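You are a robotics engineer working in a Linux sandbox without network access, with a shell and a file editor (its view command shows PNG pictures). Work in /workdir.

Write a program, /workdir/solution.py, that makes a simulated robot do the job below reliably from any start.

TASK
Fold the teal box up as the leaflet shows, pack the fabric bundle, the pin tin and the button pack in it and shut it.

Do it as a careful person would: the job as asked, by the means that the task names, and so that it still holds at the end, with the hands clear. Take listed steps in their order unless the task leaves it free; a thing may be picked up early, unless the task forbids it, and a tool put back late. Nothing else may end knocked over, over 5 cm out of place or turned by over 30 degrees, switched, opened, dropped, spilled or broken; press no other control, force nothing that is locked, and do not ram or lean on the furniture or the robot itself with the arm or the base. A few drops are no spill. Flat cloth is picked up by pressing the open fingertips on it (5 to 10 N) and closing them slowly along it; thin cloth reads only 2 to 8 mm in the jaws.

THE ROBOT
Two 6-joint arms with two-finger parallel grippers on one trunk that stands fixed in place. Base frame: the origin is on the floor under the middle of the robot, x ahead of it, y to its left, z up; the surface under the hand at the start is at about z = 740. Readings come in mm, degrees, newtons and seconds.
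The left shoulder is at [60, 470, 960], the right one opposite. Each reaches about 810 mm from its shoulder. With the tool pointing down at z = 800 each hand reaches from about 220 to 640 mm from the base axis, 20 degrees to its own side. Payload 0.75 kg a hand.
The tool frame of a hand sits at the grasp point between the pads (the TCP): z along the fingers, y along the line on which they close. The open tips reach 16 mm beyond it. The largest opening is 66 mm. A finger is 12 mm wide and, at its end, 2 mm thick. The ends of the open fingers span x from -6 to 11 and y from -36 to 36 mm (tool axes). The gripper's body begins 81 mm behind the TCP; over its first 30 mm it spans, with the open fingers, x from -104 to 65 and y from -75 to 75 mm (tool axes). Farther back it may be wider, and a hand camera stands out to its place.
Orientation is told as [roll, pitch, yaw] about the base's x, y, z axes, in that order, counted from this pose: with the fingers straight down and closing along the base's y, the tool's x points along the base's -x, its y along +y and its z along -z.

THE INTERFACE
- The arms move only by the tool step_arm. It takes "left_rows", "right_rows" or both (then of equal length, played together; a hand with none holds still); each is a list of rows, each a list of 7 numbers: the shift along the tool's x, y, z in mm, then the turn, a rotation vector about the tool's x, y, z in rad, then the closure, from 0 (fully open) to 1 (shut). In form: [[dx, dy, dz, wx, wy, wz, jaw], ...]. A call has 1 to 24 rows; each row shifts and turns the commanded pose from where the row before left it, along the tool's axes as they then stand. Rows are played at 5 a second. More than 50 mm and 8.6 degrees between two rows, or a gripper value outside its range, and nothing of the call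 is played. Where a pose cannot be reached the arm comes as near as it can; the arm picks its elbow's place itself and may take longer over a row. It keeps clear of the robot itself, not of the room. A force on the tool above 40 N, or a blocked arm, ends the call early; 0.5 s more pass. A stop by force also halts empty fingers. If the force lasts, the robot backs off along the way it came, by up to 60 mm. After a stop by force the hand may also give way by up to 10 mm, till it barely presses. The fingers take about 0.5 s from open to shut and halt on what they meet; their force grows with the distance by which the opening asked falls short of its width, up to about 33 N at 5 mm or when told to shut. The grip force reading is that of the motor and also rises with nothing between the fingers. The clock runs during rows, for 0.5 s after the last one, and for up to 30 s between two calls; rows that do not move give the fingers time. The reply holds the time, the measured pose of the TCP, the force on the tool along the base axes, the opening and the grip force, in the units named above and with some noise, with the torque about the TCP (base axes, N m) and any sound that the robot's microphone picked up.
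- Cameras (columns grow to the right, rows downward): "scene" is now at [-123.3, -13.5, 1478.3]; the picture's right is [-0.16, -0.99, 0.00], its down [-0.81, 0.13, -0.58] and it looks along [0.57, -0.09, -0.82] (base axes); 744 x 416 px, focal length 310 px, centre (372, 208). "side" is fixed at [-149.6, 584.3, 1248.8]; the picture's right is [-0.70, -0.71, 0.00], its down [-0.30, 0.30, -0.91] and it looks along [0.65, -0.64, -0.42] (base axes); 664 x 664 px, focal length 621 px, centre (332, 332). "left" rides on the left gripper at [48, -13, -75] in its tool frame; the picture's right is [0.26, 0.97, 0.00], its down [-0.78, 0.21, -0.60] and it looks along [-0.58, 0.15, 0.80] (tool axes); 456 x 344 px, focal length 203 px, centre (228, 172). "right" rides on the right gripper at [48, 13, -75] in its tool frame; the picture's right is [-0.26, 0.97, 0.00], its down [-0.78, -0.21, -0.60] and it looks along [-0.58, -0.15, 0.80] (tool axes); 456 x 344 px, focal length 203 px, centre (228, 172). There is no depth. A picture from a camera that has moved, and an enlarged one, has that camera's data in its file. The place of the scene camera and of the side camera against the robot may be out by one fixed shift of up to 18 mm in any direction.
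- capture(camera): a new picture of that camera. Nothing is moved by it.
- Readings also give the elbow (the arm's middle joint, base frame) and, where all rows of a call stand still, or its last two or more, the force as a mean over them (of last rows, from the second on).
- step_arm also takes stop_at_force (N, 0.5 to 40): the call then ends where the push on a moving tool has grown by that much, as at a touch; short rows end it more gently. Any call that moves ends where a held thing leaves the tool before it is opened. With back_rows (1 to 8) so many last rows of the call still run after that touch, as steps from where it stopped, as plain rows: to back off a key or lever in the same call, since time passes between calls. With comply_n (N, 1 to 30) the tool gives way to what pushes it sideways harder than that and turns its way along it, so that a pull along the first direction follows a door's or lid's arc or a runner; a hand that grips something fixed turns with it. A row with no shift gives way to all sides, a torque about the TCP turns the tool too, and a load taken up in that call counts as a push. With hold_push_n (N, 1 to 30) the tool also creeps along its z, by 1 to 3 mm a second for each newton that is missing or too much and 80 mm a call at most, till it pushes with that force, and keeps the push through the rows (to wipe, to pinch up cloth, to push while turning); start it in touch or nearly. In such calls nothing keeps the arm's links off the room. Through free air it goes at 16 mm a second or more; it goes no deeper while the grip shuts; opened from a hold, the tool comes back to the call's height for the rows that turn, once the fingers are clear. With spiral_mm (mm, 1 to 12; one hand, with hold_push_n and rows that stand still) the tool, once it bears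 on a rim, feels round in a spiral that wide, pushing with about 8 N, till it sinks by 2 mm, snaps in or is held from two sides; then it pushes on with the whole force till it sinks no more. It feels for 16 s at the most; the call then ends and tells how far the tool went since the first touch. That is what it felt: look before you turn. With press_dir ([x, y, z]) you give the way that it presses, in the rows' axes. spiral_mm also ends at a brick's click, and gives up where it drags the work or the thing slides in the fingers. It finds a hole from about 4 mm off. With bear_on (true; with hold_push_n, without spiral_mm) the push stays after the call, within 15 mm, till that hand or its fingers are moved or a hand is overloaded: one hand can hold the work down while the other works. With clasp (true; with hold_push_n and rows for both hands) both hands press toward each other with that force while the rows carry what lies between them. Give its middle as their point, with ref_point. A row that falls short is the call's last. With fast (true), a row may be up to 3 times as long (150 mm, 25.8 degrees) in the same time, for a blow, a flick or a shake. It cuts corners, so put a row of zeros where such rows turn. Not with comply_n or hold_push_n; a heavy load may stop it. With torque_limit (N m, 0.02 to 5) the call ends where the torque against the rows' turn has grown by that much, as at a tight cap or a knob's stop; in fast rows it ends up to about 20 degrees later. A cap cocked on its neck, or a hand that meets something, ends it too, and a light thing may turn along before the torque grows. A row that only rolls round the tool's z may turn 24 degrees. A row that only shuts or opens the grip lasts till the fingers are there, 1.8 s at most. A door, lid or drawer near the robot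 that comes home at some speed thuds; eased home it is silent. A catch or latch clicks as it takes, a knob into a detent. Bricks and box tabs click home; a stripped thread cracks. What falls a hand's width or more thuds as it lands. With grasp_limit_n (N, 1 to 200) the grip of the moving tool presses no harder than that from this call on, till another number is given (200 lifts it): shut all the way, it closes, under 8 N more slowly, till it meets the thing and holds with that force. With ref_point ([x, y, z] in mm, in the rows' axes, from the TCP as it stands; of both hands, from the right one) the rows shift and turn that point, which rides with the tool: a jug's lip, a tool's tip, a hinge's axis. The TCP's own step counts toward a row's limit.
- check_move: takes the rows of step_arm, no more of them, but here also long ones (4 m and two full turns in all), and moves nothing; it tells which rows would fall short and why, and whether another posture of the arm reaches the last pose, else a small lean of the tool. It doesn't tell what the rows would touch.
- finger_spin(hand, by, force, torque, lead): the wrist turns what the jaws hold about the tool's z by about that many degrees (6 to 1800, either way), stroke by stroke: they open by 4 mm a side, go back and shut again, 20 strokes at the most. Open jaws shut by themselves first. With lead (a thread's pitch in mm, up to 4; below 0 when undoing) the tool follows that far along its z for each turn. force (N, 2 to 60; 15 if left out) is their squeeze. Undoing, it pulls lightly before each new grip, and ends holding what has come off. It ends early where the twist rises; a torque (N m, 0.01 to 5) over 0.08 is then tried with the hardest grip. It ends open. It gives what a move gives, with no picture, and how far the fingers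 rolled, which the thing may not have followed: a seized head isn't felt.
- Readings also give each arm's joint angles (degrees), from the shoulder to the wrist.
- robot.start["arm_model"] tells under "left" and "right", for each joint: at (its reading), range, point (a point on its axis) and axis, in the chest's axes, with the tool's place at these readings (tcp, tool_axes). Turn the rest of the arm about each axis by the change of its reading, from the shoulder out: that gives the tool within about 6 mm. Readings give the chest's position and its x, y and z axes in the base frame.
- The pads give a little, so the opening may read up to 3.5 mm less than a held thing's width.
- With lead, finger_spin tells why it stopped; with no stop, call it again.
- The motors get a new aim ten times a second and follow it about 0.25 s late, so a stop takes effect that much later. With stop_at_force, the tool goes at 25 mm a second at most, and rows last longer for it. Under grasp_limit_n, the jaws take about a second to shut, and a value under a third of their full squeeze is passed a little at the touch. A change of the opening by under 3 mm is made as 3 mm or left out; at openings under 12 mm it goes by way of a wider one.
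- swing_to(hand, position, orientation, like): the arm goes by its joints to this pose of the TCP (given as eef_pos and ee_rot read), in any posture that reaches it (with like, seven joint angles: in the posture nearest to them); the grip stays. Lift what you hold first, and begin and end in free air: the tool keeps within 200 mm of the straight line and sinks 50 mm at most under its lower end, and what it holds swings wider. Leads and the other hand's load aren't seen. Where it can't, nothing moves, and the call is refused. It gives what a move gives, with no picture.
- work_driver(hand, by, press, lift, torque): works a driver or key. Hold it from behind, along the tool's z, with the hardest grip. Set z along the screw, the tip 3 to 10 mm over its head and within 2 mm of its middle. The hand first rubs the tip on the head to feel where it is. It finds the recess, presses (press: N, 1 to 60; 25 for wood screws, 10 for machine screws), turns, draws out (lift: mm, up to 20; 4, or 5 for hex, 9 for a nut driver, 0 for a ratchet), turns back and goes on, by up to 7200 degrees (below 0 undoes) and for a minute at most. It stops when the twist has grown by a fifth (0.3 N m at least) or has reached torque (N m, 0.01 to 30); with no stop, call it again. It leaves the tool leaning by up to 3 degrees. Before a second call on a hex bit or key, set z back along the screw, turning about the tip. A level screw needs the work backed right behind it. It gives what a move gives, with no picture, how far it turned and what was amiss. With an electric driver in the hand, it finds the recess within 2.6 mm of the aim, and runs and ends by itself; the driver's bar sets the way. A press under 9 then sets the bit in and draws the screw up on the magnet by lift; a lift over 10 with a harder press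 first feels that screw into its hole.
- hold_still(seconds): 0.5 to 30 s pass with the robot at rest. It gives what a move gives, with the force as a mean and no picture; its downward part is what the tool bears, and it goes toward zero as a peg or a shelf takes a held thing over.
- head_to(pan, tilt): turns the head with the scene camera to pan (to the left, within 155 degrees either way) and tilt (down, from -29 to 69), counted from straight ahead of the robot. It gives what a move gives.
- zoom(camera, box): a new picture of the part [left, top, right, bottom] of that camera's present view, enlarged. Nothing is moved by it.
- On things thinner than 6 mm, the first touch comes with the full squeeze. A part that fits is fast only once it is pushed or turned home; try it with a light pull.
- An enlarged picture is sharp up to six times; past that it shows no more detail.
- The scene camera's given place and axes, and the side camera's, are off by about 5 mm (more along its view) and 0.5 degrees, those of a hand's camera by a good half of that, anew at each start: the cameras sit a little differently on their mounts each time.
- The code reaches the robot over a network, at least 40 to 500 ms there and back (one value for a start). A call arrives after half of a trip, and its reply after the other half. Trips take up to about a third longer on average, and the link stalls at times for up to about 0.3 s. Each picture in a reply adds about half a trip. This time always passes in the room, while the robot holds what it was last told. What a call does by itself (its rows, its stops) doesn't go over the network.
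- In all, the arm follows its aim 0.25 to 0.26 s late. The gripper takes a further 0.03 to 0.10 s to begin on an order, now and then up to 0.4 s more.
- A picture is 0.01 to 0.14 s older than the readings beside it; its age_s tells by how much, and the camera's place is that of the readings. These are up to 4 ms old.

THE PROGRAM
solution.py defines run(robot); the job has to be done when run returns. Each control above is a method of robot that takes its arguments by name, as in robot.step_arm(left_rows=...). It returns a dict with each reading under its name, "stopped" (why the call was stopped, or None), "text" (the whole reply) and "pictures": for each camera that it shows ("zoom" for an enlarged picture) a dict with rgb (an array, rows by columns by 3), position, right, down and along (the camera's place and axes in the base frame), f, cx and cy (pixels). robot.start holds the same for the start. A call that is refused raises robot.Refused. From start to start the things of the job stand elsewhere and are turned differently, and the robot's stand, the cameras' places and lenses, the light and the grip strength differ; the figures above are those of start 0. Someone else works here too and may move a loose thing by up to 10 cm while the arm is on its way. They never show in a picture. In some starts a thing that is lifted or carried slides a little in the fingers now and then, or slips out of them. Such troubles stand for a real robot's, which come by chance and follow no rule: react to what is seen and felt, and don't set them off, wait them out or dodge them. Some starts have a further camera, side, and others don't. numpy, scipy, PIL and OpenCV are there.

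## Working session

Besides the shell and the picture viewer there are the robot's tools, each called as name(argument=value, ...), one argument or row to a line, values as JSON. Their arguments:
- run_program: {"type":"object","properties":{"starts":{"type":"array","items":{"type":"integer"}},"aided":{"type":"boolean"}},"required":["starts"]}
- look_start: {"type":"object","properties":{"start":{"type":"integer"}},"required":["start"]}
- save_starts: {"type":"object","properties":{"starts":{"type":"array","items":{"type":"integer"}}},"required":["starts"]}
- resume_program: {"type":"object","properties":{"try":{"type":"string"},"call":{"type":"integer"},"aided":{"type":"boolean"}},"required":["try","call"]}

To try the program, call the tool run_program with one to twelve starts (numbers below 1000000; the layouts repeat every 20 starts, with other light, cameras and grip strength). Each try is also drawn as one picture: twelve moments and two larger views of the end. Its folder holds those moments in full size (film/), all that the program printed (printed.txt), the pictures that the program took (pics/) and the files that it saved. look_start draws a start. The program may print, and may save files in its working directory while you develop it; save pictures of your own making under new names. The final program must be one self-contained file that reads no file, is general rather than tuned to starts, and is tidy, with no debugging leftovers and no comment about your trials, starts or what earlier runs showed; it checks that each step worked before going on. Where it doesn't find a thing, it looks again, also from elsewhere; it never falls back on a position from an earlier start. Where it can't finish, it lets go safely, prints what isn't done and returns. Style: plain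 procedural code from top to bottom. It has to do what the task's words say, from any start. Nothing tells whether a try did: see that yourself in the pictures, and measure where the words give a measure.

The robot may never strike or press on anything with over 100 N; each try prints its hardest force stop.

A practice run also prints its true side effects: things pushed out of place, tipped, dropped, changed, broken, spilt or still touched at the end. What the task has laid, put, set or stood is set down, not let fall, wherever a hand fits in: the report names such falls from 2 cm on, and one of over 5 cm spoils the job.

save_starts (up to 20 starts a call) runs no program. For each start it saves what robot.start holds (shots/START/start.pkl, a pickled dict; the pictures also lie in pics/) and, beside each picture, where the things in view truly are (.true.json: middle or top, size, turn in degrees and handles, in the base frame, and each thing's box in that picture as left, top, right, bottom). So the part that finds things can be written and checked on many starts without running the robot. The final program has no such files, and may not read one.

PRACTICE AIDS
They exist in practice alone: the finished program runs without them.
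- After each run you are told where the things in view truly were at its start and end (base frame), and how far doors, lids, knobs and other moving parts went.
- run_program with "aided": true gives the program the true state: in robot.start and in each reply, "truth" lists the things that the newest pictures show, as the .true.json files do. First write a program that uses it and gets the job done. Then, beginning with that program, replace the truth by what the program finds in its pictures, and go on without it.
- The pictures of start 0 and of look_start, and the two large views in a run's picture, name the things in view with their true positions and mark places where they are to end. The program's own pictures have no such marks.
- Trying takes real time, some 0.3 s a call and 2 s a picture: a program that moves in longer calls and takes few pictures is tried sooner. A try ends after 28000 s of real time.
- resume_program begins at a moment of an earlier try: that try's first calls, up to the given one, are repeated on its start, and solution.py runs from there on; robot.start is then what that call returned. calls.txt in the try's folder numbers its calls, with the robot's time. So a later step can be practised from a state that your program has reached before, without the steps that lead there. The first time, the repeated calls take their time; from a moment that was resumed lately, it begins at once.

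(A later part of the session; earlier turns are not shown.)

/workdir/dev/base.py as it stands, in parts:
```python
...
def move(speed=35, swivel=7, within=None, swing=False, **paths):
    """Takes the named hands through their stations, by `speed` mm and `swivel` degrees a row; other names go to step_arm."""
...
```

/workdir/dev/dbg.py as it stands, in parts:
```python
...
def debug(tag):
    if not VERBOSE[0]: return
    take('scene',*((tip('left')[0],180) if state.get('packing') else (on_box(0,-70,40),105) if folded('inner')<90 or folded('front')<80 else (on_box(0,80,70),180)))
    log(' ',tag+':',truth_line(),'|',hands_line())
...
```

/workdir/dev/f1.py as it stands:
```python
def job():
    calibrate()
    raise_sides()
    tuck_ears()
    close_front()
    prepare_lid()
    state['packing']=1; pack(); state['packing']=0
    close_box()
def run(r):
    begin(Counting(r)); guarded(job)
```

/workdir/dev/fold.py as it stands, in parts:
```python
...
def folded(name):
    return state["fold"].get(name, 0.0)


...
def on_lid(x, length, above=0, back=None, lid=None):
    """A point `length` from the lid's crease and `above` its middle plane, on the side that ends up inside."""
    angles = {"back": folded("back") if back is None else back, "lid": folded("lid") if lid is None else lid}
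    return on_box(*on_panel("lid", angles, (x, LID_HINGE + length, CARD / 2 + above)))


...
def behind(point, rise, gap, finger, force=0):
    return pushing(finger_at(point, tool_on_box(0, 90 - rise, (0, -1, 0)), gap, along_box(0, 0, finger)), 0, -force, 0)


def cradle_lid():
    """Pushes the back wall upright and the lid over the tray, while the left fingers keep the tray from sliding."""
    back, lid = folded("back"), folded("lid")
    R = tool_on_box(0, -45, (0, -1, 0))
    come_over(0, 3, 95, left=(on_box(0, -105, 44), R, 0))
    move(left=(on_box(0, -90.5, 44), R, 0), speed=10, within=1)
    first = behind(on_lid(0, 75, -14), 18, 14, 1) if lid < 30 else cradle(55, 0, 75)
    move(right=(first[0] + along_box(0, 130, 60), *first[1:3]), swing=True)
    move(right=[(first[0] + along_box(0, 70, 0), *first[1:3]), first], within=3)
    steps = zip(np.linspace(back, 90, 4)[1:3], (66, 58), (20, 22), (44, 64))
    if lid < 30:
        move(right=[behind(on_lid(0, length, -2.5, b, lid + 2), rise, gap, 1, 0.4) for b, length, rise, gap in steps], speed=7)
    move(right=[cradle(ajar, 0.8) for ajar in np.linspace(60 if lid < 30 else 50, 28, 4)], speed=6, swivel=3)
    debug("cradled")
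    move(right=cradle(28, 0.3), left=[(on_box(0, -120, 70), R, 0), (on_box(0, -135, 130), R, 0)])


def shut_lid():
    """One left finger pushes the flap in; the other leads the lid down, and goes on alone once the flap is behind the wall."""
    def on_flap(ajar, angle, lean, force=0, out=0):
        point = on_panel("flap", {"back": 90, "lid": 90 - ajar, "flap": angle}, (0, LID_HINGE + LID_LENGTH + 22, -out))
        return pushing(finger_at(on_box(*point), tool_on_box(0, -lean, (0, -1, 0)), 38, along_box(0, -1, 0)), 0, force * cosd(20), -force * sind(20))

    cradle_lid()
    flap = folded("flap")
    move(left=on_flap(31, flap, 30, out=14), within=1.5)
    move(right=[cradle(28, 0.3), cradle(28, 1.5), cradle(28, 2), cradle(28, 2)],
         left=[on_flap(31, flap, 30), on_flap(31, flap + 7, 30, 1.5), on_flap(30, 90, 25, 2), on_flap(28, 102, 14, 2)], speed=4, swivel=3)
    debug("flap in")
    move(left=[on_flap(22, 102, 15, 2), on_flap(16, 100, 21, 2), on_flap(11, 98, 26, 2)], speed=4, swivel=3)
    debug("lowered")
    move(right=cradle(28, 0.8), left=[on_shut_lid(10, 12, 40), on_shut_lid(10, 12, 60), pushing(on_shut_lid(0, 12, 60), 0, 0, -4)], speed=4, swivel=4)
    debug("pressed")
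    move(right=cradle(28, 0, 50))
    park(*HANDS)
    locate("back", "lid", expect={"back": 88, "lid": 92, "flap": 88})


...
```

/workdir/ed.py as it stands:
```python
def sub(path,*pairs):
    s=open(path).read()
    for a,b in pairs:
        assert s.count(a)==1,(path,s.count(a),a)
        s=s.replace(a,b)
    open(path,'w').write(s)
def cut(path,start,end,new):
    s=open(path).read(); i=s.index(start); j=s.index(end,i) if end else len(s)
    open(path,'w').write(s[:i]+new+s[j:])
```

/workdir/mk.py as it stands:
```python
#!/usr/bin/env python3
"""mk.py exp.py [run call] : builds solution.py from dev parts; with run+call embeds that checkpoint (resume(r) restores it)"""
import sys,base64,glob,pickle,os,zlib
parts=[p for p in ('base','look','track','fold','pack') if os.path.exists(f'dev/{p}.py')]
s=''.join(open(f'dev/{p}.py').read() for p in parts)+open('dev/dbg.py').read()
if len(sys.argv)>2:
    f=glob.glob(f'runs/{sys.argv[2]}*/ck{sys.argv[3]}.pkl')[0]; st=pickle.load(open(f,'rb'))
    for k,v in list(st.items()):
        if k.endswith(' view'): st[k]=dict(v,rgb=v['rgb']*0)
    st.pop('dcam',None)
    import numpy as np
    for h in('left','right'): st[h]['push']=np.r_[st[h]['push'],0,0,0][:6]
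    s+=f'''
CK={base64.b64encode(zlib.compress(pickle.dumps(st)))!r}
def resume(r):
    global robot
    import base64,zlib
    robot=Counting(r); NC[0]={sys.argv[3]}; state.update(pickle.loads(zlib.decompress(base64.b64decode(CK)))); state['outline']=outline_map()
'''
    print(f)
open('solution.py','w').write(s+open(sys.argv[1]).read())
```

```bash
cd /workdir && cp -r dev bak/dev058 && cp solution.py bak/final058.py; ls runs/058_start30 runs/058_start30/film; ls runs/058_start30/pics | tail -30; tail -50 runs/058_start30/calls.txt | tr '\n' ';'; cat mont.py
```

```text
runs/058_start30:
calls.txt
film
film.png
pics
printed.txt
solution.py

runs/058_start30/film:
00_0s.png
01_36s.png
02_88s.png
03_169s.png
04_274s.png
05_441s.png
06_618s.png
07_768s.png
08_884s.png
09_969s.png
10_1016s.png
11_1177s.png
575_zoom.json
575_zoom.png
576_zoom.json
576_zoom.png
577_zoom.json
577_zoom.png
600_zoom.json
600_zoom.png
601_zoom.json
601_zoom.png
602_zoom.json
602_zoom.png
625_zoom.json
625_zoom.png
626_zoom.json
626_zoom.png
627_zoom.json
627_zoom.png
628_zoom.json
628_zoom.png
629_zoom.json
629_zoom.png
630_zoom.json
630_zoom.png
654_zoom.json
654_zoom.png
655_zoom.json
655_zoom.png
656_zoom.json
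656_zoom.png
555 1079.3 s step_arm;556 1080.5 s step_arm;557 1081.5 s step_arm;558 1082.5 s step_arm;559 1088.1 s step_arm;560 1089.9 s step_arm;561 1092.5 s step_arm;562 1096.3 s step_arm;563 1097.7 s step_arm;564 1099.2 s step_arm;565 1100.2 s step_arm;566 1101.2 s step_arm;567 1102.2 s step_arm;568 1105.0 s step_arm;569 1108.2 s step_arm;570 1111.5 s step_arm;571 1112.5 s step_arm;572 1114.5 s step_arm;573 1118.3 s step_arm;574 1118.4 s zoom;575 1118.5 s zoom;576 1118.7 s zoom;577 1123.8 s zoom;578 1123.9 s zoom;579 1124.2 s zoom;580 1135.4 s step_arm;581 1136.7 s step_arm;582 1137.7 s step_arm;583 1138.6 s step_arm;584 1139.8 s step_arm;585 1140.8 s step_arm;586 1141.8 s step_arm;587 1146.0 s step_arm;588 1148.1 s step_arm;589 1149.1 s step_arm;590 1151.7 s step_arm;591 1155.3 s step_arm;592 1156.9 s step_arm;593 1158.3 s step_arm;594 1159.3 s step_arm;595 1160.3 s step_arm;596 1163.1 s step_arm;597 1166.4 s step_arm;598 1169.7 s step_arm;599 1170.7 s step_arm;600 1172.5 s step_arm;601 1176.2 s step_arm;602 1176.3 s zoom;603 1176.5 s zoom;604 1176.7 s zoom;import sys
from PIL import Image, ImageDraw
def mont(files, out, cols=2, scale=1.0, labels=None):
    ims=[Image.open(f).convert('RGB') for f in files]
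    w=int(max(i.width for i in ims)*scale); h=int(max(i.height for i in ims)*scale)
    rows=(len(ims)+cols-1)//cols
    M=Image.new('RGB',(w*cols,h*rows))
    for k,i in enumerate(ims):
        i=i.resize((int(i.width*scale),int(i.height*scale)),Image.LANCZOS)
        ImageDraw.Draw(i).text((3,3),labels[k] if labels else files[k][-30:],fill=(255,255,0))
        M.paste(i,((k%cols)*w,(k//cols)*h))
    M.save(out)
if __name__=='__main__':
    mont(sys.argv[4:],sys.argv[1],int(sys.argv[2]),float(sys.argv[3]))
```

View /workdir/runs/058_start30/film.png

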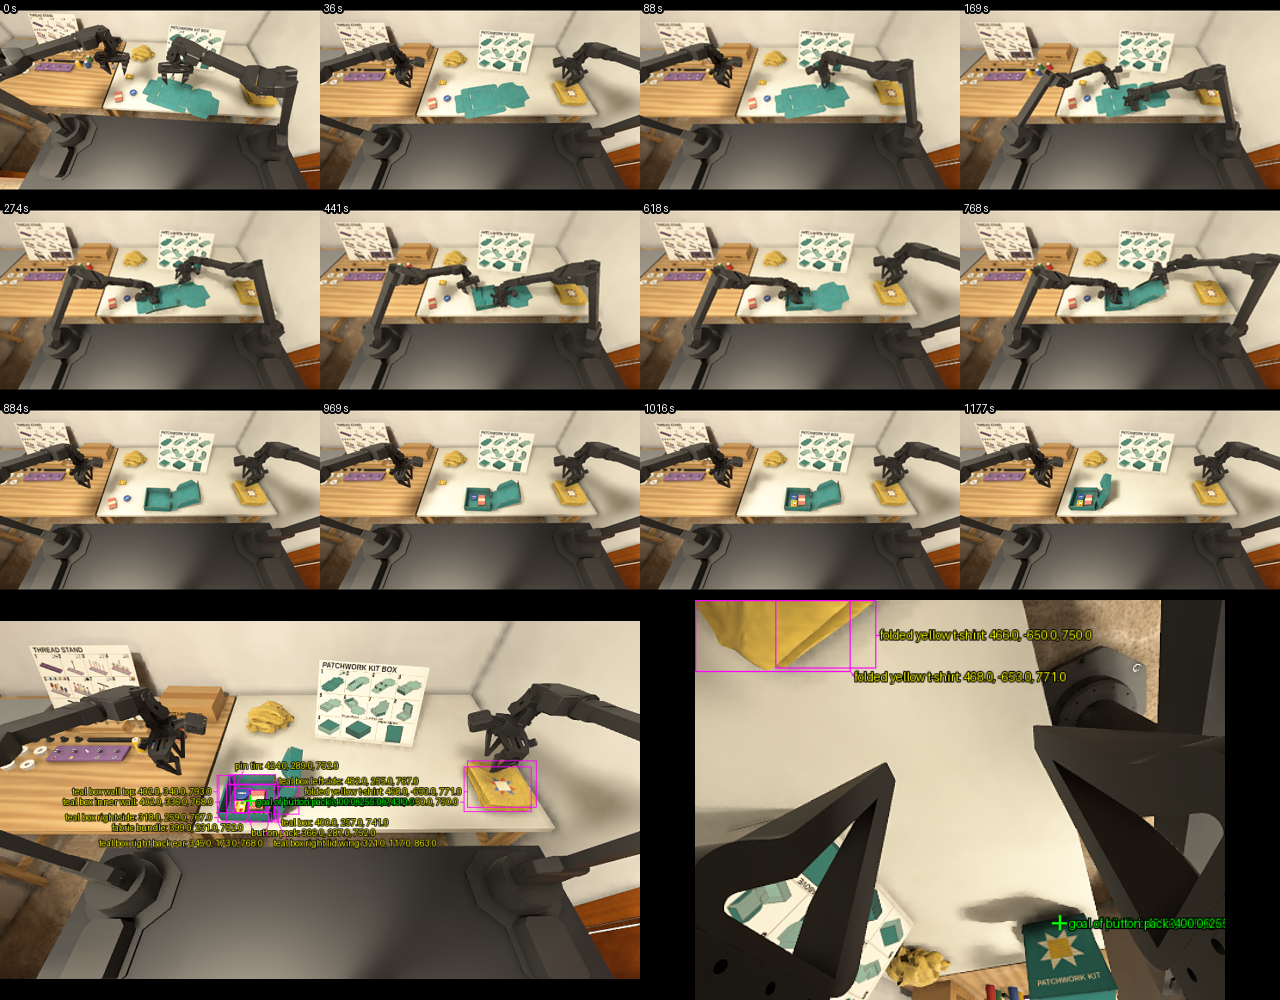

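```bash
cd /workdir && python3 mk.py dev/f1.py && python3 - <<'EOF'
from ed import *
sub('dev/fold.py',
('''    if lid < 30:
        move(right=[behind(on_lid(0, length, -2.5, b, lid + 2), rise, gap, 1, 0.4) for b, length, rise, gap in steps], speed=7)
''','''    debug("behind")
    if lid < 30:
        move(right=[behind(on_lid(0, length, -2.5, b, lid + 2), rise, gap, 1, 0.4) for b, length, rise, gap in steps], speed=7)
    debug("risen")
'''),
('''    flap = folded("flap")
    move(left=on_flap(31, flap, 30, out=14), within=1.5)
''','''    flap = folded("flap")
    move(left=on_flap(31, flap, 30, out=14), within=1.5)
    debug("at flap")
'''))
EOF
python3 mk.py dev/f1.py; python3 mont.py /tmp/m.png 3 0.6 runs/058_start30/pics/{575,600,625,628,654}_zoom.png runs/058_start37/film/11*.png
```

```text
(no output)
```

View /tmp/m.png

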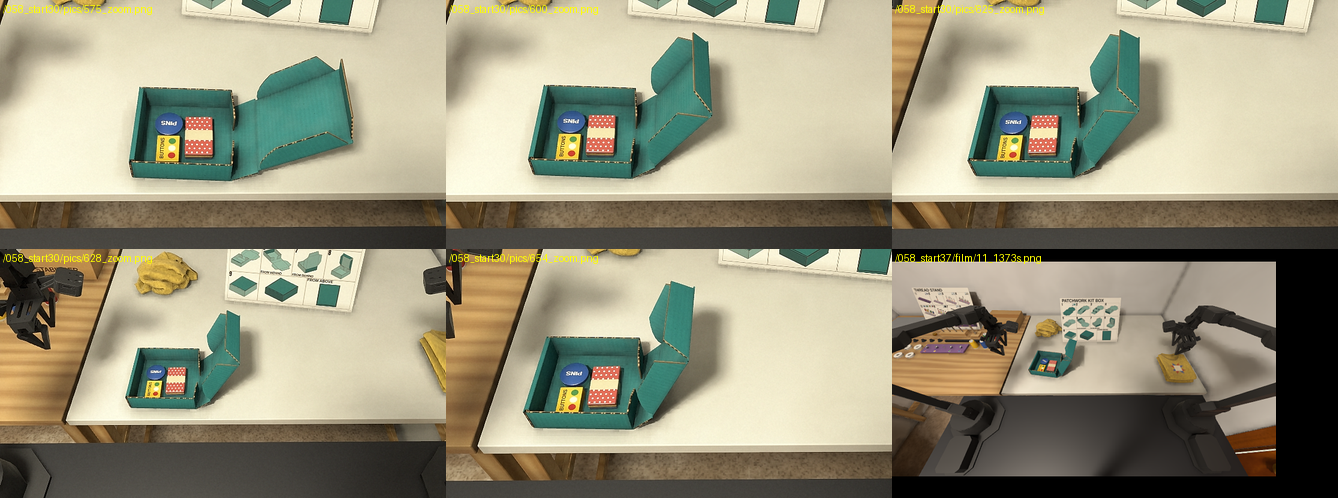

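run_program(
  starts=[30,37,25,33,23,22],
  aided=true,
)

```text
start 30: the program ran to its end; ended at 1052 s after 575 calls; force stops 0; side effects: none; picture: runs/059_start30/film.png
truly, at the start (base frame, mm): teal box middle [433.0, -26.0, 741.0], turned 162.0 degrees; fabric bundle middle [372.0, 343.0, 749.0], turned 19.0 degrees; teal box inside top [433.0, -28.0, 743.0], turned 162.0 degrees; pin tin middle [413.0, 245.0, 749.0], turned 135.0 degrees; button pack middle [573.0, 306.0, 749.0], turned -93.0 degrees; teal box right side middle [331.0, 6.0, 741.0], turned to -0.0 degrees (shut 90.0, open 0.0); teal box right back ear middle [298.0, -100.0, 741.0], turned to 0.0 degrees (shut 90.0, open 0.0); teal box back wall middle [400.0, -133.0, 741.0], turned to -0.0 degrees (shut 90.0, open 0.0); teal box right front ear middle [365.0, 114.0, 741.0], turned to -0.0 degrees (shut 90.0, open 0.0); teal box right lid wing middle [274.0, -209.0, 741.0], turned to 0.0 degrees (shut 90.0, open 0.0); teal box front wall middle [467.0, 81.0, 741.0], turned to -0.0 degrees (shut 90.0, open 0.0); teal box inner wall middle [485.0, 136.0, 741.0], turned to -0.0 degrees (shut 90.0, open 0.0); teal box lid middle [367.0, -235.0, 741.0], turned to 0.0 degrees (shut 90.0, open 0.0); teal box wall top middle [476.0, 109.0, 741.0], turned to -0.0 degrees (shut 90.0, open 0.0); teal box left side middle [536.0, -58.0, 741.0], turned to -0.0 degrees (shut 90.0, open 0.0); teal box left back ear middle [502.0, -165.0, 741.0], turned to 0.0 degrees (shut 90.0, open 0.0)
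truly, at the end (base frame, mm): teal box middle [404.0, 29.0, 741.0], turned 177.0 degrees; fabric bundle middle [402.0, -3.0, 752.0], turned -4.0 degrees; teal box inside top [404.0, 28.0, 743.0], turned 177.0 degrees; pin tin middle [431.0, 54.0, 752.0], turned 80.0 degrees; button pack middle [371.0, 62.0, 752.0], turned -3.0 degrees; folded yellow t-shirt middle [468.0, -653.0, 771.0], turned -89.0 degrees; folded yellow t-shirt middle [466.0, -650.0, 750.0], turned -91.0 degrees; teal box wall top middle [409.0, 113.0, 793.0], turned to 81.4 degrees (shut 90.0, open 0.0); teal box right front ear middle [356.0, 116.0, 767.0], turned to 89.6 degrees (shut 90.0, open 0.0); teal box front wall middle [409.0, 116.0, 767.0], turned to 89.5 degrees (shut 90.0, open 0.0); teal box inner wall middle [409.0, 109.0, 768.0], turned to 97.7 degrees (shut 90.0, open 0.0); teal box lid flap middle [408.0, 106.0, 765.0], turned to 88.4 degrees (shut 90.0, open 0.0); teal box left front ear middle [461.0, 110.0, 767.0], turned to 89.6 degrees (shut 90.0, open 0.0); teal box lid middle [404.0, 25.0, 789.0], turned to 91.9 degrees (shut 90.0, open 0.0); teal box right side middle [322.0, 34.0, 767.0], turned to 89.5 degrees (shut 90.0, open 0.0); teal box right lid wing middle [327.0, 32.0, 769.0], turned to 88.5 degrees (shut 90.0, open 0.0)
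truly, parts that move: teal box right side turns from 90 (shut) to 0 (open) degrees: -0 at the start, -0 to 142.6 on the way, 89.5 at the end; teal box right back ear turns from 90 (shut) to 0 (open) degrees: 0 at the start, -18 to 145.2 on the way, 90 at the end; teal box back wall turns from 90 (shut) to 0 (open) degrees: -0 at the start, -2 to 90.5 on the way, 90.4 at the end; teal box right front ear turns from 90 (shut) to 0 (open) degrees: -0 at the start, -18 to 144.2 on the way, 89.6 at the end; teal box right lid wing turns from 90 (shut) to 0 (open) degrees: 0 at the start, 0 to 152.6 on the way, 88.5 at the end; teal box front wall turns from 90 (shut) to 0 (open) degrees: -0 at the start, -0 to 90.6 on the way, 89.5 at the end; teal box inner wall turns from 90 (shut) to 0 (open) degrees: -0 at the start, -0 to 107.2 on the way, 97.7 at the end; teal box lid turns from 90 (shut) to 0 (open) degrees: 0 at the start, -6.2 to 91.9 on the way, 91.9 at the end
end 575 box [404, 29, 741] y177 t0 RS=90 RFE=90 LFE=90 FW=90 WT=81 IW=98 L=92 LF=88 RW=88

start 37: the program ran to its end; ended at 931 s after 444 calls; force stops 0; side effects: kit box is still touched; picture: runs/059_start37/film.png
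truly, at the start (base frame, mm): teal box middle [386.0, -42.0, 741.0], turned -145.0 degrees; fabric bundle middle [346.0, 365.0, 749.0], turned -100.0 degrees; teal box inside top [387.0, -43.0, 743.0], turned -145.0 degrees; pin tin middle [524.0, 375.0, 749.0], turned 152.0 degrees; button pack middle [502.0, 291.0, 749.0], turned -73.0 degrees; teal box right front ear middle [234.0, -10.0, 741.0], turned to -0.0 degrees (shut 90.0, open 0.0); teal box front wall middle [322.0, 51.0, 741.0], turned to -0.0 degrees (shut 90.0, open 0.0); teal box right side middle [298.0, -103.0, 741.0], turned to 0.0 degrees (shut 90.0, open 0.0); teal box wall top middle [306.0, 74.0, 741.0], turned to -0.0 degrees (shut 90.0, open 0.0); teal box inner wall middle [290.0, 98.0, 741.0], turned to -0.0 degrees (shut 90.0, open 0.0); teal box left front ear middle [410.0, 112.0, 741.0], turned to -0.0 degrees (shut 90.0, open 0.0); teal box left side middle [474.0, 19.0, 741.0], turned to -0.0 degrees (shut 90.0, open 0.0); teal box right back ear middle [362.0, -194.0, 741.0], turned to 0.0 degrees (shut 90.0, open 0.0); teal box back wall middle [450.0, -134.0, 741.0], turned to -0.0 degrees (shut 90.0, open 0.0); teal box left back ear middle [538.0, -73.0, 741.0], turned to 0.0 degrees (shut 90.0, open 0.0); teal box right lid wing middle [433.0, -280.0, 741.0], turned to 0.0 degrees (shut 90.0, open 0.0)
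truly, at the end (base frame, mm): teal box middle [402.0, 13.0, 741.0], turned 170.0 degrees; fabric bundle middle [346.0, 365.0, 749.0], turned -100.0 degrees; teal box inside top [401.0, 12.0, 743.0], turned 170.0 degrees; pin tin middle [524.0, 375.0, 749.0], turned 152.0 degrees; button pack middle [502.0, 291.0, 749.0], turned -73.0 degrees; teal box left side middle [482.0, -1.0, 767.0], turned to 88.8 degrees (shut 90.0, open 0.0); teal box right side middle [321.0, 27.0, 767.0], turned to 88.9 degrees (shut 90.0, open 0.0); teal box right back ear middle [334.0, -62.0, 767.0], turned to 84.9 degrees (shut 90.0, open 0.0); teal box left back ear middle [440.0, -81.0, 768.0], turned to 84.5 degrees (shut 90.0, open 0.0); teal box back wall middle [384.0, -93.0, 757.0], turned to 36.3 degrees (shut 90.0, open 0.0); teal box inner wall middle [415.0, 92.0, 768.0], turned to 96.8 degrees (shut 90.0, open 0.0); teal box front wall middle [416.0, 99.0, 767.0], turned to 89.5 degrees (shut 90.0, open 0.0); teal box wall top middle [416.0, 95.0, 793.0], turned to 82.3 degrees (shut 90.0, open 0.0); teal box left front ear middle [468.0, 87.0, 768.0], turned to 89.6 degrees (shut 90.0, open 0.0); teal box right front ear middle [364.0, 104.0, 768.0], turned to 89.6 degrees (shut 90.0, open 0.0); teal box lid middle [369.0, -178.0, 820.0], turned to -0.4 degrees (shut 90.0, open 0.0)
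truly, parts that move: teal box right front ear turns from 90 (shut) to 0 (open) degrees: -0 at the start, -24.2 to 148.8 on the way, 89.6 at the end; teal box front wall turns from 90 (shut) to 0 (open) degrees: -0 at the start, -0 to 90.8 on the way, 89.5 at the end; teal box right side turns from 90 (shut) to 0 (open) degrees: 0 at the start, 0 to 144.9 on the way, 88.9 at the end; teal box wall top turns from 90 (shut) to 0 (open) degrees: -0 at the start, -0.1 to 95.3 on the way, 82.3 at the end; teal box inner wall turns from 90 (shut) to 0 (open) degrees: -0 at the start, -0 to 109.7 on the way, 96.8 at the end; teal box left front ear turns from 90 (shut) to 0 (open) degrees: -0 at the start, -3.6 to 140.8 on the way, 89.6 at the end; teal box left side turns from 90 (shut) to 0 (open) degrees: -0 at the start, -0 to 136.3 on the way, 88.8 at the end; teal box right back ear turns from 90 (shut) to 0 (open) degrees: 0 at the start, -24.2 to 145.6 on the way, 84.9 at the end
FAILED 443 Trouble("the far wing doesn't stay folded") ['job:1835', 'prepare_lid:1393']
end 444 box [402, 13, 741] y170 t0 RS=89 LS=89 RFE=90 LFE=90 RBE=85 LBE=84 FW=90 WT=82 IW=97 BW=36

start 25: the program ran to its end; ended at 1357 s after 649 calls; force stops 0; side effects: none; picture: runs/059_start25/film.png
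truly, at the start (base frame, mm): teal box middle [451.0, -65.0, 741.0], turned -179.0 degrees; fabric bundle middle [325.0, 285.0, 749.0], turned -36.0 degrees; teal box inside top [451.0, -67.0, 743.0], turned -179.0 degrees; pin tin middle [316.0, 384.0, 749.0], turned -123.0 degrees; button pack middle [514.0, 348.0, 749.0], turned -106.0 degrees; teal box right side middle [344.0, -66.0, 741.0], turned to -0.0 degrees (shut 90.0, open 0.0); teal box right front ear middle [343.0, 47.0, 741.0], turned to -0.0 degrees (shut 90.0, open 0.0); teal box right back ear middle [345.0, -178.0, 741.0], turned to 0.0 degrees (shut 90.0, open 0.0); teal box front wall middle [450.0, 47.0, 741.0], turned to -0.0 degrees (shut 90.0, open 0.0); teal box wall top middle [450.0, 76.0, 741.0], turned to -0.0 degrees (shut 90.0, open 0.0); teal box inner wall middle [449.0, 105.0, 741.0], turned to -0.0 degrees (shut 90.0, open 0.0); teal box back wall middle [452.0, -177.0, 741.0], turned to -0.0 degrees (shut 90.0, open 0.0); teal box left side middle [558.0, -64.0, 741.0], turned to -0.0 degrees (shut 90.0, open 0.0); teal box left front ear middle [557.0, 49.0, 741.0], turned to -0.0 degrees (shut 90.0, open 0.0); teal box right lid wing middle [356.0, -288.0, 741.0], turned to 0.0 degrees (shut 90.0, open 0.0); teal box left back ear middle [559.0, -176.0, 741.0], turned to 0.0 degrees (shut 90.0, open 0.0)
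truly, at the end (base frame, mm): teal box middle [372.0, 253.0, 741.0], turned -175.0 degrees; fabric bundle middle [373.0, 216.0, 752.0], turned -174.0 degrees; teal box inside top [372.0, 251.0, 743.0], turned -175.0 degrees; pin tin middle [391.0, 283.0, 752.0], turned 163.0 degrees; button pack middle [325.0, 277.0, 752.0], turned -173.0 degrees; teal box wall top middle [365.0, 336.0, 793.0], turned to 80.2 degrees (shut 90.0, open 0.0); teal box front wall middle [365.0, 340.0, 767.0], turned to 89.5 degrees (shut 90.0, open 0.0); teal box inner wall middle [365.0, 333.0, 768.0], turned to 98.9 degrees (shut 90.0, open 0.0); teal box left front ear middle [418.0, 341.0, 768.0], turned to 89.9 degrees (shut 90.0, open 0.0); teal box right front ear middle [312.0, 332.0, 768.0], turned to 89.6 degrees (shut 90.0, open 0.0); folded yellow t-shirt middle [368.0, -603.0, 771.0], turned -89.0 degrees; folded yellow t-shirt middle [366.0, -600.0, 750.0], turned -91.0 degrees; teal box left side middle [454.0, 260.0, 767.0], turned to 88.6 degrees (shut 90.0, open 0.0); teal box right side middle [290.0, 246.0, 767.0], turned to 88.8 degrees (shut 90.0, open 0.0); teal box left back ear middle [433.0, 173.0, 768.0], turned to 85.4 degrees (shut 90.0, open 0.0); teal box left lid wing middle [465.0, 120.0, 863.0], turned to 77.2 degrees (shut 90.0, open 0.0)
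truly, parts that move: teal box right side turns from 90 (shut) to 0 (open) degrees: -0 at the start, -0 to 144.3 on the way, 88.8 at the end; teal box right front ear turns from 90 (shut) to 0 (open) degrees: -0 at the start, -22.7 to 146.8 on the way, 89.6 at the end; teal box right back ear turns from 90 (shut) to 0 (open) degrees: 0 at the start, -22.6 to 147.5 on the way, 87.5 at the end; teal box front wall turns from 90 (shut) to 0 (open) degrees: -0 at the start, -0 to 90.7 on the way, 89.5 at the end; teal box wall top turns from 90 (shut) to 0 (open) degrees: -0 at the start, -0.2 to 95.6 on the way, 80.2 at the end; teal box inner wall turns from 90 (shut) to 0 (open) degrees: -0 at the start, -0 to 109.4 on the way, 98.9 at the end; teal box back wall turns from 90 (shut) to 0 (open) degrees: -0 at the start, -2.1 to 91 on the way, 44.9 at the end; teal box left side turns from 90 (shut) to 0 (open) degrees: -0 at the start, -0 to 136.3 on the way, 88.6 at the end
FAILED 648 Trouble("the lid doesn't go in") ['job:1837', 'close_box:1465']
end 649 box [372, 253, 741] y-175 t0 RS=89 LS=89 RFE=90 LFE=90 LBE=85 FW=90 WT=80 IW=99 LW=77

start 33: the program ran to its end; ended at 1031 s after 548 calls; force stops 0; side effects: none; picture: runs/059_start33/film.png
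truly, at the start (base frame, mm): teal box middle [395.0, -23.0, 741.0], turned 175.0 degrees; fabric bundle middle [391.0, 321.0, 749.0], turned -92.0 degrees; teal box inside top [394.0, -25.0, 743.0], turned 175.0 degrees; pin tin middle [488.0, 309.0, 749.0], turned 62.0 degrees; button pack middle [312.0, 246.0, 749.0], turned 36.0 degrees; teal box right side middle [288.0, -13.0, 741.0], turned to -0.0 degrees (shut 90.0, open 0.0); teal box right back ear middle [278.0, -125.0, 741.0], turned to 0.0 degrees (shut 90.0, open 0.0); teal box right front ear middle [298.0, 99.0, 741.0], turned to -0.0 degrees (shut 90.0, open 0.0); teal box back wall middle [385.0, -135.0, 741.0], turned to -0.0 degrees (shut 90.0, open 0.0); teal box front wall middle [405.0, 89.0, 741.0], turned to -0.0 degrees (shut 90.0, open 0.0); teal box wall top middle [407.0, 118.0, 741.0], turned to -0.0 degrees (shut 90.0, open 0.0); teal box right lid wing middle [278.0, -236.0, 741.0], turned to 0.0 degrees (shut 90.0, open 0.0); teal box left side middle [501.0, -32.0, 741.0], turned to -0.0 degrees (shut 90.0, open 0.0); teal box inner wall middle [410.0, 146.0, 741.0], turned to -0.0 degrees (shut 90.0, open 0.0); teal box lid middle [375.0, -241.0, 741.0], turned to 0.0 degrees (shut 90.0, open 0.0); teal box left back ear middle [491.0, -144.0, 741.0], turned to 0.0 degrees (shut 90.0, open 0.0)
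truly, at the end (base frame, mm): teal box middle [401.0, 35.0, 741.0], turned -178.0 degrees; fabric bundle middle [402.0, 2.0, 752.0], turned 2.0 degrees; teal box inside top [402.0, 33.0, 743.0], turned -178.0 degrees; pin tin middle [427.0, 61.0, 752.0], turned 1.0 degrees; button pack middle [365.0, 61.0, 752.0], turned 2.0 degrees; folded yellow t-shirt middle [368.0, -653.0, 771.0], turned -89.0 degrees; folded yellow t-shirt middle [366.0, -650.0, 750.0], turned -91.0 degrees; teal box wall top middle [399.0, 118.0, 793.0], turned to 79.7 degrees (shut 90.0, open 0.0); teal box front wall middle [398.0, 121.0, 767.0], turned to 89.5 degrees (shut 90.0, open 0.0); teal box right front ear middle [346.0, 116.0, 767.0], turned to 89.6 degrees (shut 90.0, open 0.0); teal box inner wall middle [399.0, 114.0, 769.0], turned to 99.4 degrees (shut 90.0, open 0.0); teal box left front ear middle [451.0, 120.0, 767.0], turned to 89.6 degrees (shut 90.0, open 0.0); teal box lid flap middle [399.0, 111.0, 765.0], turned to 88.4 degrees (shut 90.0, open 0.0); thread cone middle [645.0, 615.0, 771.0], turned -90.0 degrees; teal box lid middle [402.0, 30.0, 789.0], turned to 91.9 degrees (shut 90.0, open 0.0); teal box right side middle [320.0, 32.0, 767.0], turned to 89.5 degrees (shut 90.0, open 0.0)
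truly, parts that move: teal box right side turns from 90 (shut) to 0 (open) degrees: -0 at the start, -0 to 143.3 on the way, 89.5 at the end; teal box right back ear turns from 90 (shut) to 0 (open) degrees: 0 at the start, -19.8 to 144.4 on the way, 90.7 at the end; teal box right front ear turns from 90 (shut) to 0 (open) degrees: -0 at the start, -19.9 to 144.7 on the way, 89.6 at the end; teal box back wall turns from 90 (shut) to 0 (open) degrees: -0 at the start, -2 to 90.5 on the way, 90.4 at the end; teal box front wall turns from 90 (shut) to 0 (open) degrees: -0 at the start, -0 to 90.7 on the way, 89.5 at the end; teal box wall top turns from 90 (shut) to 0 (open) degrees: -0 at the start, -0.1 to 95.9 on the way, 79.7 at the end; teal box right lid wing turns from 90 (shut) to 0 (open) degrees: 0 at the start, 0 to 153.3 on the way, 90.4 at the end; teal box left side turns from 90 (shut) to 0 (open) degrees: -0 at the start, -0 to 132.9 on the way, 88.6 at the end
end 548 box [401, 35, 741] y-178 t0 RS=90 RFE=90 LFE=90 FW=90 WT=80 IW=99 L=92 LF=88

start 23: the program ran to its end; ended at 1077 s after 545 calls; force stops 0; side effects: none; picture: runs/059_start23/film.png
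truly, at the start (base frame, mm): teal box middle [370.0, -107.0, 741.0], turned -163.0 degrees; fabric bundle middle [359.0, 262.0, 749.0], turned -89.0 degrees; teal box inside top [371.0, -109.0, 743.0], turned -163.0 degrees; pin tin middle [476.0, 234.0, 749.0], turned -4.0 degrees; button pack middle [497.0, 337.0, 749.0], turned 134.0 degrees; teal box front wall middle [337.0, 0.0, 741.0], turned to -0.0 degrees (shut 90.0, open 0.0); teal box wall top middle [329.0, 28.0, 741.0], turned to -0.0 degrees (shut 90.0, open 0.0); teal box inner wall middle [320.0, 55.0, 741.0], turned to -0.0 degrees (shut 90.0, open 0.0); teal box right front ear middle [235.0, -31.0, 741.0], turned to -0.0 degrees (shut 90.0, open 0.0); teal box right side middle [268.0, -139.0, 741.0], turned to -0.0 degrees (shut 90.0, open 0.0); teal box left front ear middle [439.0, 32.0, 741.0], turned to -0.0 degrees (shut 90.0, open 0.0); teal box left side middle [473.0, -76.0, 741.0], turned to -0.0 degrees (shut 90.0, open 0.0); teal box back wall middle [403.0, -214.0, 741.0], turned to -0.0 degrees (shut 90.0, open 0.0); teal box right back ear middle [301.0, -245.0, 741.0], turned to 0.0 degrees (shut 90.0, open 0.0); teal box left back ear middle [505.0, -182.0, 741.0], turned to 0.0 degrees (shut 90.0, open 0.0); teal box lid middle [435.0, -317.0, 741.0], turned to 0.0 degrees (shut 90.0, open 0.0)
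truly, at the end (base frame, mm): teal box middle [401.0, 29.0, 741.0], turned -176.0 degrees; fabric bundle middle [400.0, -2.0, 752.0], turned 4.0 degrees; teal box inside top [401.0, 28.0, 743.0], turned -176.0 degrees; pin tin middle [423.0, 60.0, 752.0], turned -73.0 degrees; button pack middle [364.0, 56.0, 752.0], turned -175.0 degrees; folded yellow t-shirt middle [368.0, -653.0, 771.0], turned -89.0 degrees; folded yellow t-shirt middle [366.0, -650.0, 750.0], turned -91.0 degrees; teal box wall top middle [396.0, 113.0, 793.0], turned to 79.8 degrees (shut 90.0, open 0.0); teal box front wall middle [396.0, 116.0, 767.0], turned to 89.5 degrees (shut 90.0, open 0.0); teal box inner wall middle [396.0, 109.0, 769.0], turned to 99.2 degrees (shut 90.0, open 0.0); teal box right front ear middle [343.0, 109.0, 767.0], turned to 89.6 degrees (shut 90.0, open 0.0); teal box left front ear middle [448.0, 116.0, 767.0], turned to 89.6 degrees (shut 90.0, open 0.0); teal box lid flap middle [396.0, 105.0, 765.0], turned to 87.4 degrees (shut 90.0, open 0.0); thread cone middle [645.0, 615.0, 771.0], turned -90.0 degrees; teal box lid middle [401.0, 24.0, 789.0], turned to 92.8 degrees (shut 90.0, open 0.0); teal box right side middle [320.0, 24.0, 767.0], turned to 89.6 degrees (shut 90.0, open 0.0)
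truly, parts that move: teal box front wall turns from 90 (shut) to 0 (open) degrees: -0 at the start, -0 to 90.7 on the way, 89.5 at the end; teal box wall top turns from 90 (shut) to 0 (open) degrees: -0 at the start, -0.1 to 96.9 on the way, 79.8 at the end; teal box inner wall turns from 90 (shut) to 0 (open) degrees: -0 at the start, -0 to 109.7 on the way, 99.2 at the end; teal box right front ear turns from 90 (shut) to 0 (open) degrees: -0 at the start, -20.9 to 147.1 on the way, 89.6 at the end; teal box right side turns from 90 (shut) to 0 (open) degrees: -0 at the start, -0 to 143.6 on the way, 89.6 at the end; teal box left front ear turns from 90 (shut) to 0 (open) degrees: -0 at the start, -5.4 to 143.4 on the way, 89.6 at the end; teal box left side turns from 90 (shut) to 0 (open) degrees: -0 at the start, -0 to 137.2 on the way, 88.7 at the end; teal box back wall turns from 90 (shut) to 0 (open) degrees: -0 at the start, -2.1 to 90.5 on the way, 89.6 at the end
end 545 box [401, 29, 741] y-176 t0 RS=90 RFE=90 LFE=90 FW=90 WT=80 IW=99 L=93 LF=87

start 22: the program ran to its end; ended at 876 s after 388 calls; force stops 1, the hardest at 40 N; side effects: none; picture: runs/059_start22/film.png
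truly, at the start (base frame, mm): teal box middle [459.0, -90.0, 741.0], turned -150.0 degrees; fabric bundle middle [353.0, 280.0, 749.0], turned 127.0 degrees; teal box inside top [459.0, -91.0, 743.0], turned -150.0 degrees; pin tin middle [455.0, 275.0, 749.0], turned -37.0 degrees; button pack middle [601.0, 262.0, 749.0], turned -54.0 degrees; teal box right front ear middle [310.0, -46.0, 741.0], turned to -0.0 degrees (shut 90.0, open 0.0); teal box right side middle [366.0, -143.0, 741.0], turned to -0.0 degrees (shut 90.0, open 0.0); teal box front wall middle [403.0, 8.0, 741.0], turned to -0.0 degrees (shut 90.0, open 0.0); teal box wall top middle [388.0, 33.0, 741.0], turned to -0.0 degrees (shut 90.0, open 0.0); teal box inner wall middle [374.0, 57.0, 741.0], turned to -0.0 degrees (shut 90.0, open 0.0); teal box right back ear middle [422.0, -240.0, 741.0], turned to 0.0 degrees (shut 90.0, open 0.0); teal box left front ear middle [495.0, 61.0, 741.0], turned to -0.0 degrees (shut 90.0, open 0.0); teal box back wall middle [515.0, -187.0, 741.0], turned to -0.0 degrees (shut 90.0, open 0.0); teal box left side middle [552.0, -36.0, 741.0], turned to -0.0 degrees (shut 90.0, open 0.0)
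truly, at the end (base frame, mm): teal box middle [438.0, -74.0, 742.0], turned -170.0 degrees; fabric bundle middle [353.0, 280.0, 749.0], turned 127.0 degrees; teal box inside top [438.0, -76.0, 743.0], turned -170.0 degrees; pin tin middle [455.0, 275.0, 749.0], turned -37.0 degrees; button pack middle [601.0, 262.0, 749.0], turned -54.0 degrees; teal box lid flap middle [493.0, -391.0, 742.0], turned to 0.0 degrees (shut 90.0, open 0.0); teal box right lid wing middle [381.0, -310.0, 742.0], turned to 0.1 degrees (shut 90.0, open 0.0); folded yellow t-shirt middle [468.0, -653.0, 771.0], turned -89.0 degrees; folded yellow t-shirt middle [466.0, -650.0, 750.0], turned -91.0 degrees; teal box lid middle [476.0, -290.0, 741.0], turned to 0.0 degrees (shut 90.0, open 0.0); teal box left lid wing middle [572.0, -277.0, 742.0], turned to 1.2 degrees (shut 90.0, open 0.0); teal box right back ear middle [398.0, -169.0, 769.0], turned to 82.6 degrees (shut 90.0, open 0.0); teal box back wall middle [457.0, -185.0, 741.0], turned to -0.0 degrees (shut 90.0, open 0.0); teal box inner wall middle [416.0, 50.0, 812.0], turned to 1.4 degrees (shut 90.0, open 0.0); teal box left back ear middle [510.0, -151.0, 771.0], turned to 80.7 degrees (shut 90.0, open 0.0); teal box wall top middle [418.0, 43.0, 785.0], turned to 21.9 degrees (shut 90.0, open 0.0)
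truly, parts that move: teal box right front ear turns from 90 (shut) to 0 (open) degrees: -0 at the start, -19.8 to 148.1 on the way, 86.7 at the end; teal box right side turns from 90 (shut) to 0 (open) degrees: -0 at the start, -0 to 143.3 on the way, 85 at the end; teal box front wall turns from 90 (shut) to 0 (open) degrees: -0 at the start, -0 to 90.8 on the way, 51.8 at the end; teal box wall top turns from 90 (shut) to 0 (open) degrees: -0 at the start, -0.2 to 43.7 on the way, 21.9 at the end; teal box inner wall turns from 90 (shut) to 0 (open) degrees: -0 at the start, -0 to 11.4 on the way, 1.4 at the end; teal box right back ear turns from 90 (shut) to 0 (open) degrees: 0 at the start, -19.8 to 142.3 on the way, 82.6 at the end; teal box left front ear turns from 90 (shut) to 0 (open) degrees: -0 at the start, -2.9 to 141.9 on the way, 82.9 at the end; teal box back wall turns from 90 (shut) to 0 (open) degrees: -0 at the start, -0 to 9.5 on the way, -0 at the end
A step failed and is taken up again: stopped in row 5 (left hand): the force on the tool passed its limit at 40 N (the readings are from after the stop); the commanded pose is now the measured one
A step failed and is taken up again: the wall top doesn't fold
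A step failed and is taken up again: the left hand can't reach [483.  18. 783.]
A step failed and is taken up again: the left hand can't reach [486.  17. 783.]
A step failed and is taken up again: the left hand can't reach [477.  25. 788.]
FAILED 387 Trouble("the front wall isn't latched") ['job:1834', 'close_front:1226']
end 388 box [438, -74, 742] y-170 t0 RBE=83 LBE=81 WT=22
```

```bash
cd /workdir && cat lg.py sumlog.py | head -40; python3 lg.py 059 25 555 610 | cut -c1-250; echo; python3 lg.py 059 30 540 580 | cut -c1-250
```

```text
import sys,re,glob
# lg.py run start from [to] : compact log
r,s=sys.argv[1:3]; a=int(sys.argv[3]) if len(sys.argv)>3 else 0; b=int(sys.argv[4]) if len(sys.argv)>4 else 9999
for l in open(glob.glob(f'runs/{r}_start{s}/log.txt')[0]):
    m=re.match(r'\[(\d+)\]',l)
    if not m or not a<=int(m[1])<=b: continue
    l=re.sub(r' (RFE|LFE)=(89|90|91)\b','',l); l=re.sub(r' \w+=-?\d+/nan','',l) if '-n' in sys.argv else l.replace('/nan','')
    l=re.sub(r'\[ +','[',l); l=re.sub(r' +',' ',l).replace(': the force on the tool passed its limit at','').replace(' (the readings','').replace('stopped in ','')
    print(l.strip()[:215])
import sys,re,glob,itertools
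for f in sorted(glob.glob(f'runs/{sys.argv[1]}_start*/log.txt')):
    L=open(f).read().split('\n'); tags=[]
    for l in L:
        m=re.match(r'\[(\d+)\] +([^:]*):?(.*)',l)
        if not m: continue
        t=m[2]
        if t.startswith('MISHAP') or t.startswith('FAILED'): tags.append(f'!!{m[1]} '+l[l.index(t):][:70]+'!!')
        elif t=='stopped': tags.append('(left tool)' if 'left the tool' in l else '(STOP)')
        elif t=='heard': tags.append('<'+m[3].strip()[:30]+'>')
        elif t in('tipped','side','fold_ears','front up','top over','hooked','back up','swept','flap','cradled','pressed','set','repeat_until') or t.startswith(('squeezed','press ','gripped')): tags.append(t.split(' a')[0])
    ag=[float(x) for x in re.findall(r' ag (\S+)',' '.join(L))]
    print(f.split('/')[1],f'minag {min(ag or [0]):.2f}',' '.join(k+(f'*{n}' if (n:=len(list(g)))>1 else '') for k,g in itertools.groupby(tags)))
[563] behind: box [399, 21, 741] y-178 t0 LS=89 FW=90 WT=80 IW=99 BW=35 LF=67 RW=89 LW=81 | l p=[1 -90 44] e=[1 0 0] F=[1 0 3] w=0.0 | r p=[1 200 53] e=[1 0 -2] F=[8 3 5] w=14.1
[565] risen: box [399, 22, 741] y-178 t0 RBE=88 LBE=88 FW=90 WT=80 IW=99 BW=71 L=2 RW=89 LW=81 | l p=[1 -90 44] e=[1 0 0] F=[1 0 4] w=0.0 | r p=[0 134 76] e=[0 0 1] F=[2 2 -5] w=63.6
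[567] cradled: box [407, 31, 741] y-175 t0 RBE=97 LBE=97 FW=90 WT=80 IW=99 BW=91 L=40 RW=89 LW=80 | l p=[-4 -98 42] e=[-4 -7 -2] F=[-2 -7 3] w=0.0 | r p=[-13 71 66] e=[-13 6 8] F=[2 15 1] w=63.1
[571] at flap: box [398, 53, 741] y-174 t0 LS=89 RBE=90 LBE=90 FW=90 WT=80 IW=99 BW=90 L=24 LF=102 RW=89 LW=80 | l p=[1 -63 146] e=[1 1 0] F=[1 -3 3] w=37.4 | r p=[-7 63 70] e=[-7 -2 13] F=[4 5 1] w=63.8
[573] flap in: box [393, 109, 741] y-178 t0 RS=89 LS=89 RBE=87 LBE=87 WT=80 IW=99 BW=61 L=19 LF=82 RW=89 LW=80 | l p=[8 -36 117] e=[8 11 4] F=[8 -10 1] w=37.6 | r p=[-1 57 70] e=[-1 -8 13] F=[6 6 -1] w=63.6
[575] lowered: box [393, 110, 741] y-178 t0 RS=89 LS=89 RBE=87 LBE=87 FW=90 WT=80 IW=99 BW=59 L=23 RW=89 LW=80 | l p=[6 -51 73] e=[6 8 3] F=[-6 8 -1] w=37.6 | r p=[0 56 70] e=[0 -9 13] F=[5 5 -1] w=63.6
[577] pressed: box [393, 110, 741] y-177 t0 RS=89 LS=89 RBE=87 LBE=87 FW=90 WT=80 IW=99 BW=58 L=21 LW=80 | l p=[2 -76 42] e=[2 -4 -6] F=[2 -1 3] w=59.7 | r p=[-3 58 71] e=[-3 -7 14] F=[0 0 -2] w=63.6
[583] shut_lid: at [395 111] y183 err [1.7 1. -0.2] t0 ag 0.91 BW=45 L=16 ; LF=67
[595] behind: box [393, 110, 741] y-177 t0 LBE=85 FW=90 WT=80 IW=99 BW=44 L=18 LF=67 RW=89 LW=80 | l p=[3 -90 45] e=[3 1 1] F=[-3 1 -6] w=0.0 | r p=[-1 173 89] e=[-1 0 -1] F=[-4 -2 -5] w=13.9
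[597] risen: box [393, 110, 741] y-177 t0 RBE=88 LBE=88 FW=90 WT=80 IW=99 BW=73 L=22 RW=89 LW=80 | l p=[3 -90 45] e=[3 1 1] F=[-3 2 -6] w=0.0 | r p=[-1 111 77] e=[-1 0 -2] F=[9 7 4] w=63.6
[599] cradled: box [404, 119, 741] y-173 t0 RBE=102 LBE=102 FW=90 WT=80 IW=99 BW=91 L=40 RW=89 LW=79 | l p=[-1 -96 44] e=[-1 -5 0] F=[-6 -10 0] w=0.0 | r p=[-15 72 67] e=[-15 7 10] F=[10 25 13] w=62.9
[604] at flap: box [391, 140, 741] y-170 t0 RBE=90 LBE=90 FW=90 WT=80 IW=99 BW=90 L=27 LF=118 RW=89 LW=78 | l p=[0 -62 136] e=[0 0 0] F=[-6 4 -3] w=38.2 | r p=[-7 65 64] e=[-7 0 7] F=[3 7 8] w=63.8
[606] flap in: box [383, 181, 741] y-176 t0 RS=89 LS=89 RBE=88 LBE=88 WT=80 IW=99 BW=70 L=21 LF=88 RW=89 LW=78 | l p=[5 -37 116] e=[5 10 3] F=[8 -7 0] w=38.4 | r p=[4 58 58] e=[4 -7 1] F=[4 5 3] w=63.5
[608] lowered: box [383, 183, 741] y-176 t0 RS=89 LS=89 RBE=88 LBE=88 FW=90 WT=80 IW=99 BW=68 L=24 RW=89 LW=78 | l p=[2 -52 73] e=[2 7 3] F=[-2 2 4] w=38.4 | r p=[5 58 58] e=[5 -7 1] F=[5 5 3] w=63.6
[610] pressed: box [383, 183, 741] y-176 t0 RS=89 LS=89 RBE=88 LBE=88 FW=90 WT=80 IW=99 BW=65 L=24 | l p=[0 -75 45] e=[0 -2 -3] F=[0 1 4] w=59.7 | r p=[2 62 55] e=[2 -3 -2] F=[7 6 2] w=63.6

[542] scene button pack: 0.81 [381 52] 177 true [368, 53, 752] 177 t0
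[545] locate_lid: at [403 20] y176 err [1.7 0. 0.4] t0 ag 0.93 BW=37 L=-1/-1 LF=66/67 RBE=85 LBE=84 ;
[556] behind: box [401, 20, 741] y176 t0 LS=89 FW=90 WT=81 IW=98 BW=36 LF=67 RW=88 LW=86 | l p=[-1 -90 45] e=[-1 1 1] F=[1 -1 -6] w=0.0 | r p=[1 196 57] e=[1 -2 -1] F=[2 1 -5] w=13.6
[558] risen: box [401, 22, 741] y176 t0 RBE=88 LBE=88 FW=90 WT=81 IW=98 BW=72 L=2 RW=88 LW=86 | l p=[-1 -90 45] e=[-1 1 1] F=[2 0 -5] w=0.0 | r p=[1 132 74] e=[1 -1 -1] F=[3 4 -5] w=64.2
[560] cradled: box [403, 23, 741] y177 t0 RBE=90 LBE=90 FW=90 WT=81 IW=98 BW=90 L=57 LF=67 LW=87 | l p=[-3 -92 45] e=[-3 -1 1] F=[2 -2 -6] w=0.0 | r p=[-2 62 62] e=[-2 -3 5] F=[0 5 -4] w=64.2
[563] at flap: box [403, 24, 741] y177 t0 RS=89 LS=89 RBE=90 LBE=90 WT=81 IW=98 BW=90 L=56 LF=67 RW=88 LW=87 | l p=[-1 -64 147] e=[-1 0 1] F=[10 -7 0] w=37.5 | r p=[-3 61 63] e=[-3 -4 5] F=[0 1 -3] w=64.5
[565] flap in: box [401, 26, 741] y178 t0 LS=89 RBE=90 LBE=90 FW=90 WT=81 IW=98 BW=90 L=57 LF=123 RW=88 LW=87 | l p=[2 -39 116] e=[2 8 3] F=[9 -11 2] w=38.1 | r p=[-2 58 64] e=[-2 -7 7] F=[-1 2 -4] w=64.8
[567] lowered: box [399, 28, 742] y178 t0 RBE=90 LBE=90 FW=90 WT=81 IW=98 BW=90 L=77 LF=127 LW=87 | l p=[6 -52 71] e=[6 7 1] F=[-8 4 1] w=38.8 | r p=[-1 57 65] e=[-1 -8 7] F=[0 1 -4] w=64.5
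[569] pressed: box [404, 29, 741] y177 t0 RBE=90 LBE=90 FW=90 WT=81 IW=98 BW=90 L=92 LF=88 RW=88 | l p=[3 -75 43] e=[3 -2 -4] F=[-1 2 6] w=60.8 | r p=[0 58 64] e=[0 -7 7] F=[1 0 -4] w=64.2
[575] shut_lid: at [406 29] y177 err [2.1 0. -0.4] t0 ag 0.91 BW=91 L=92/92 ;
```

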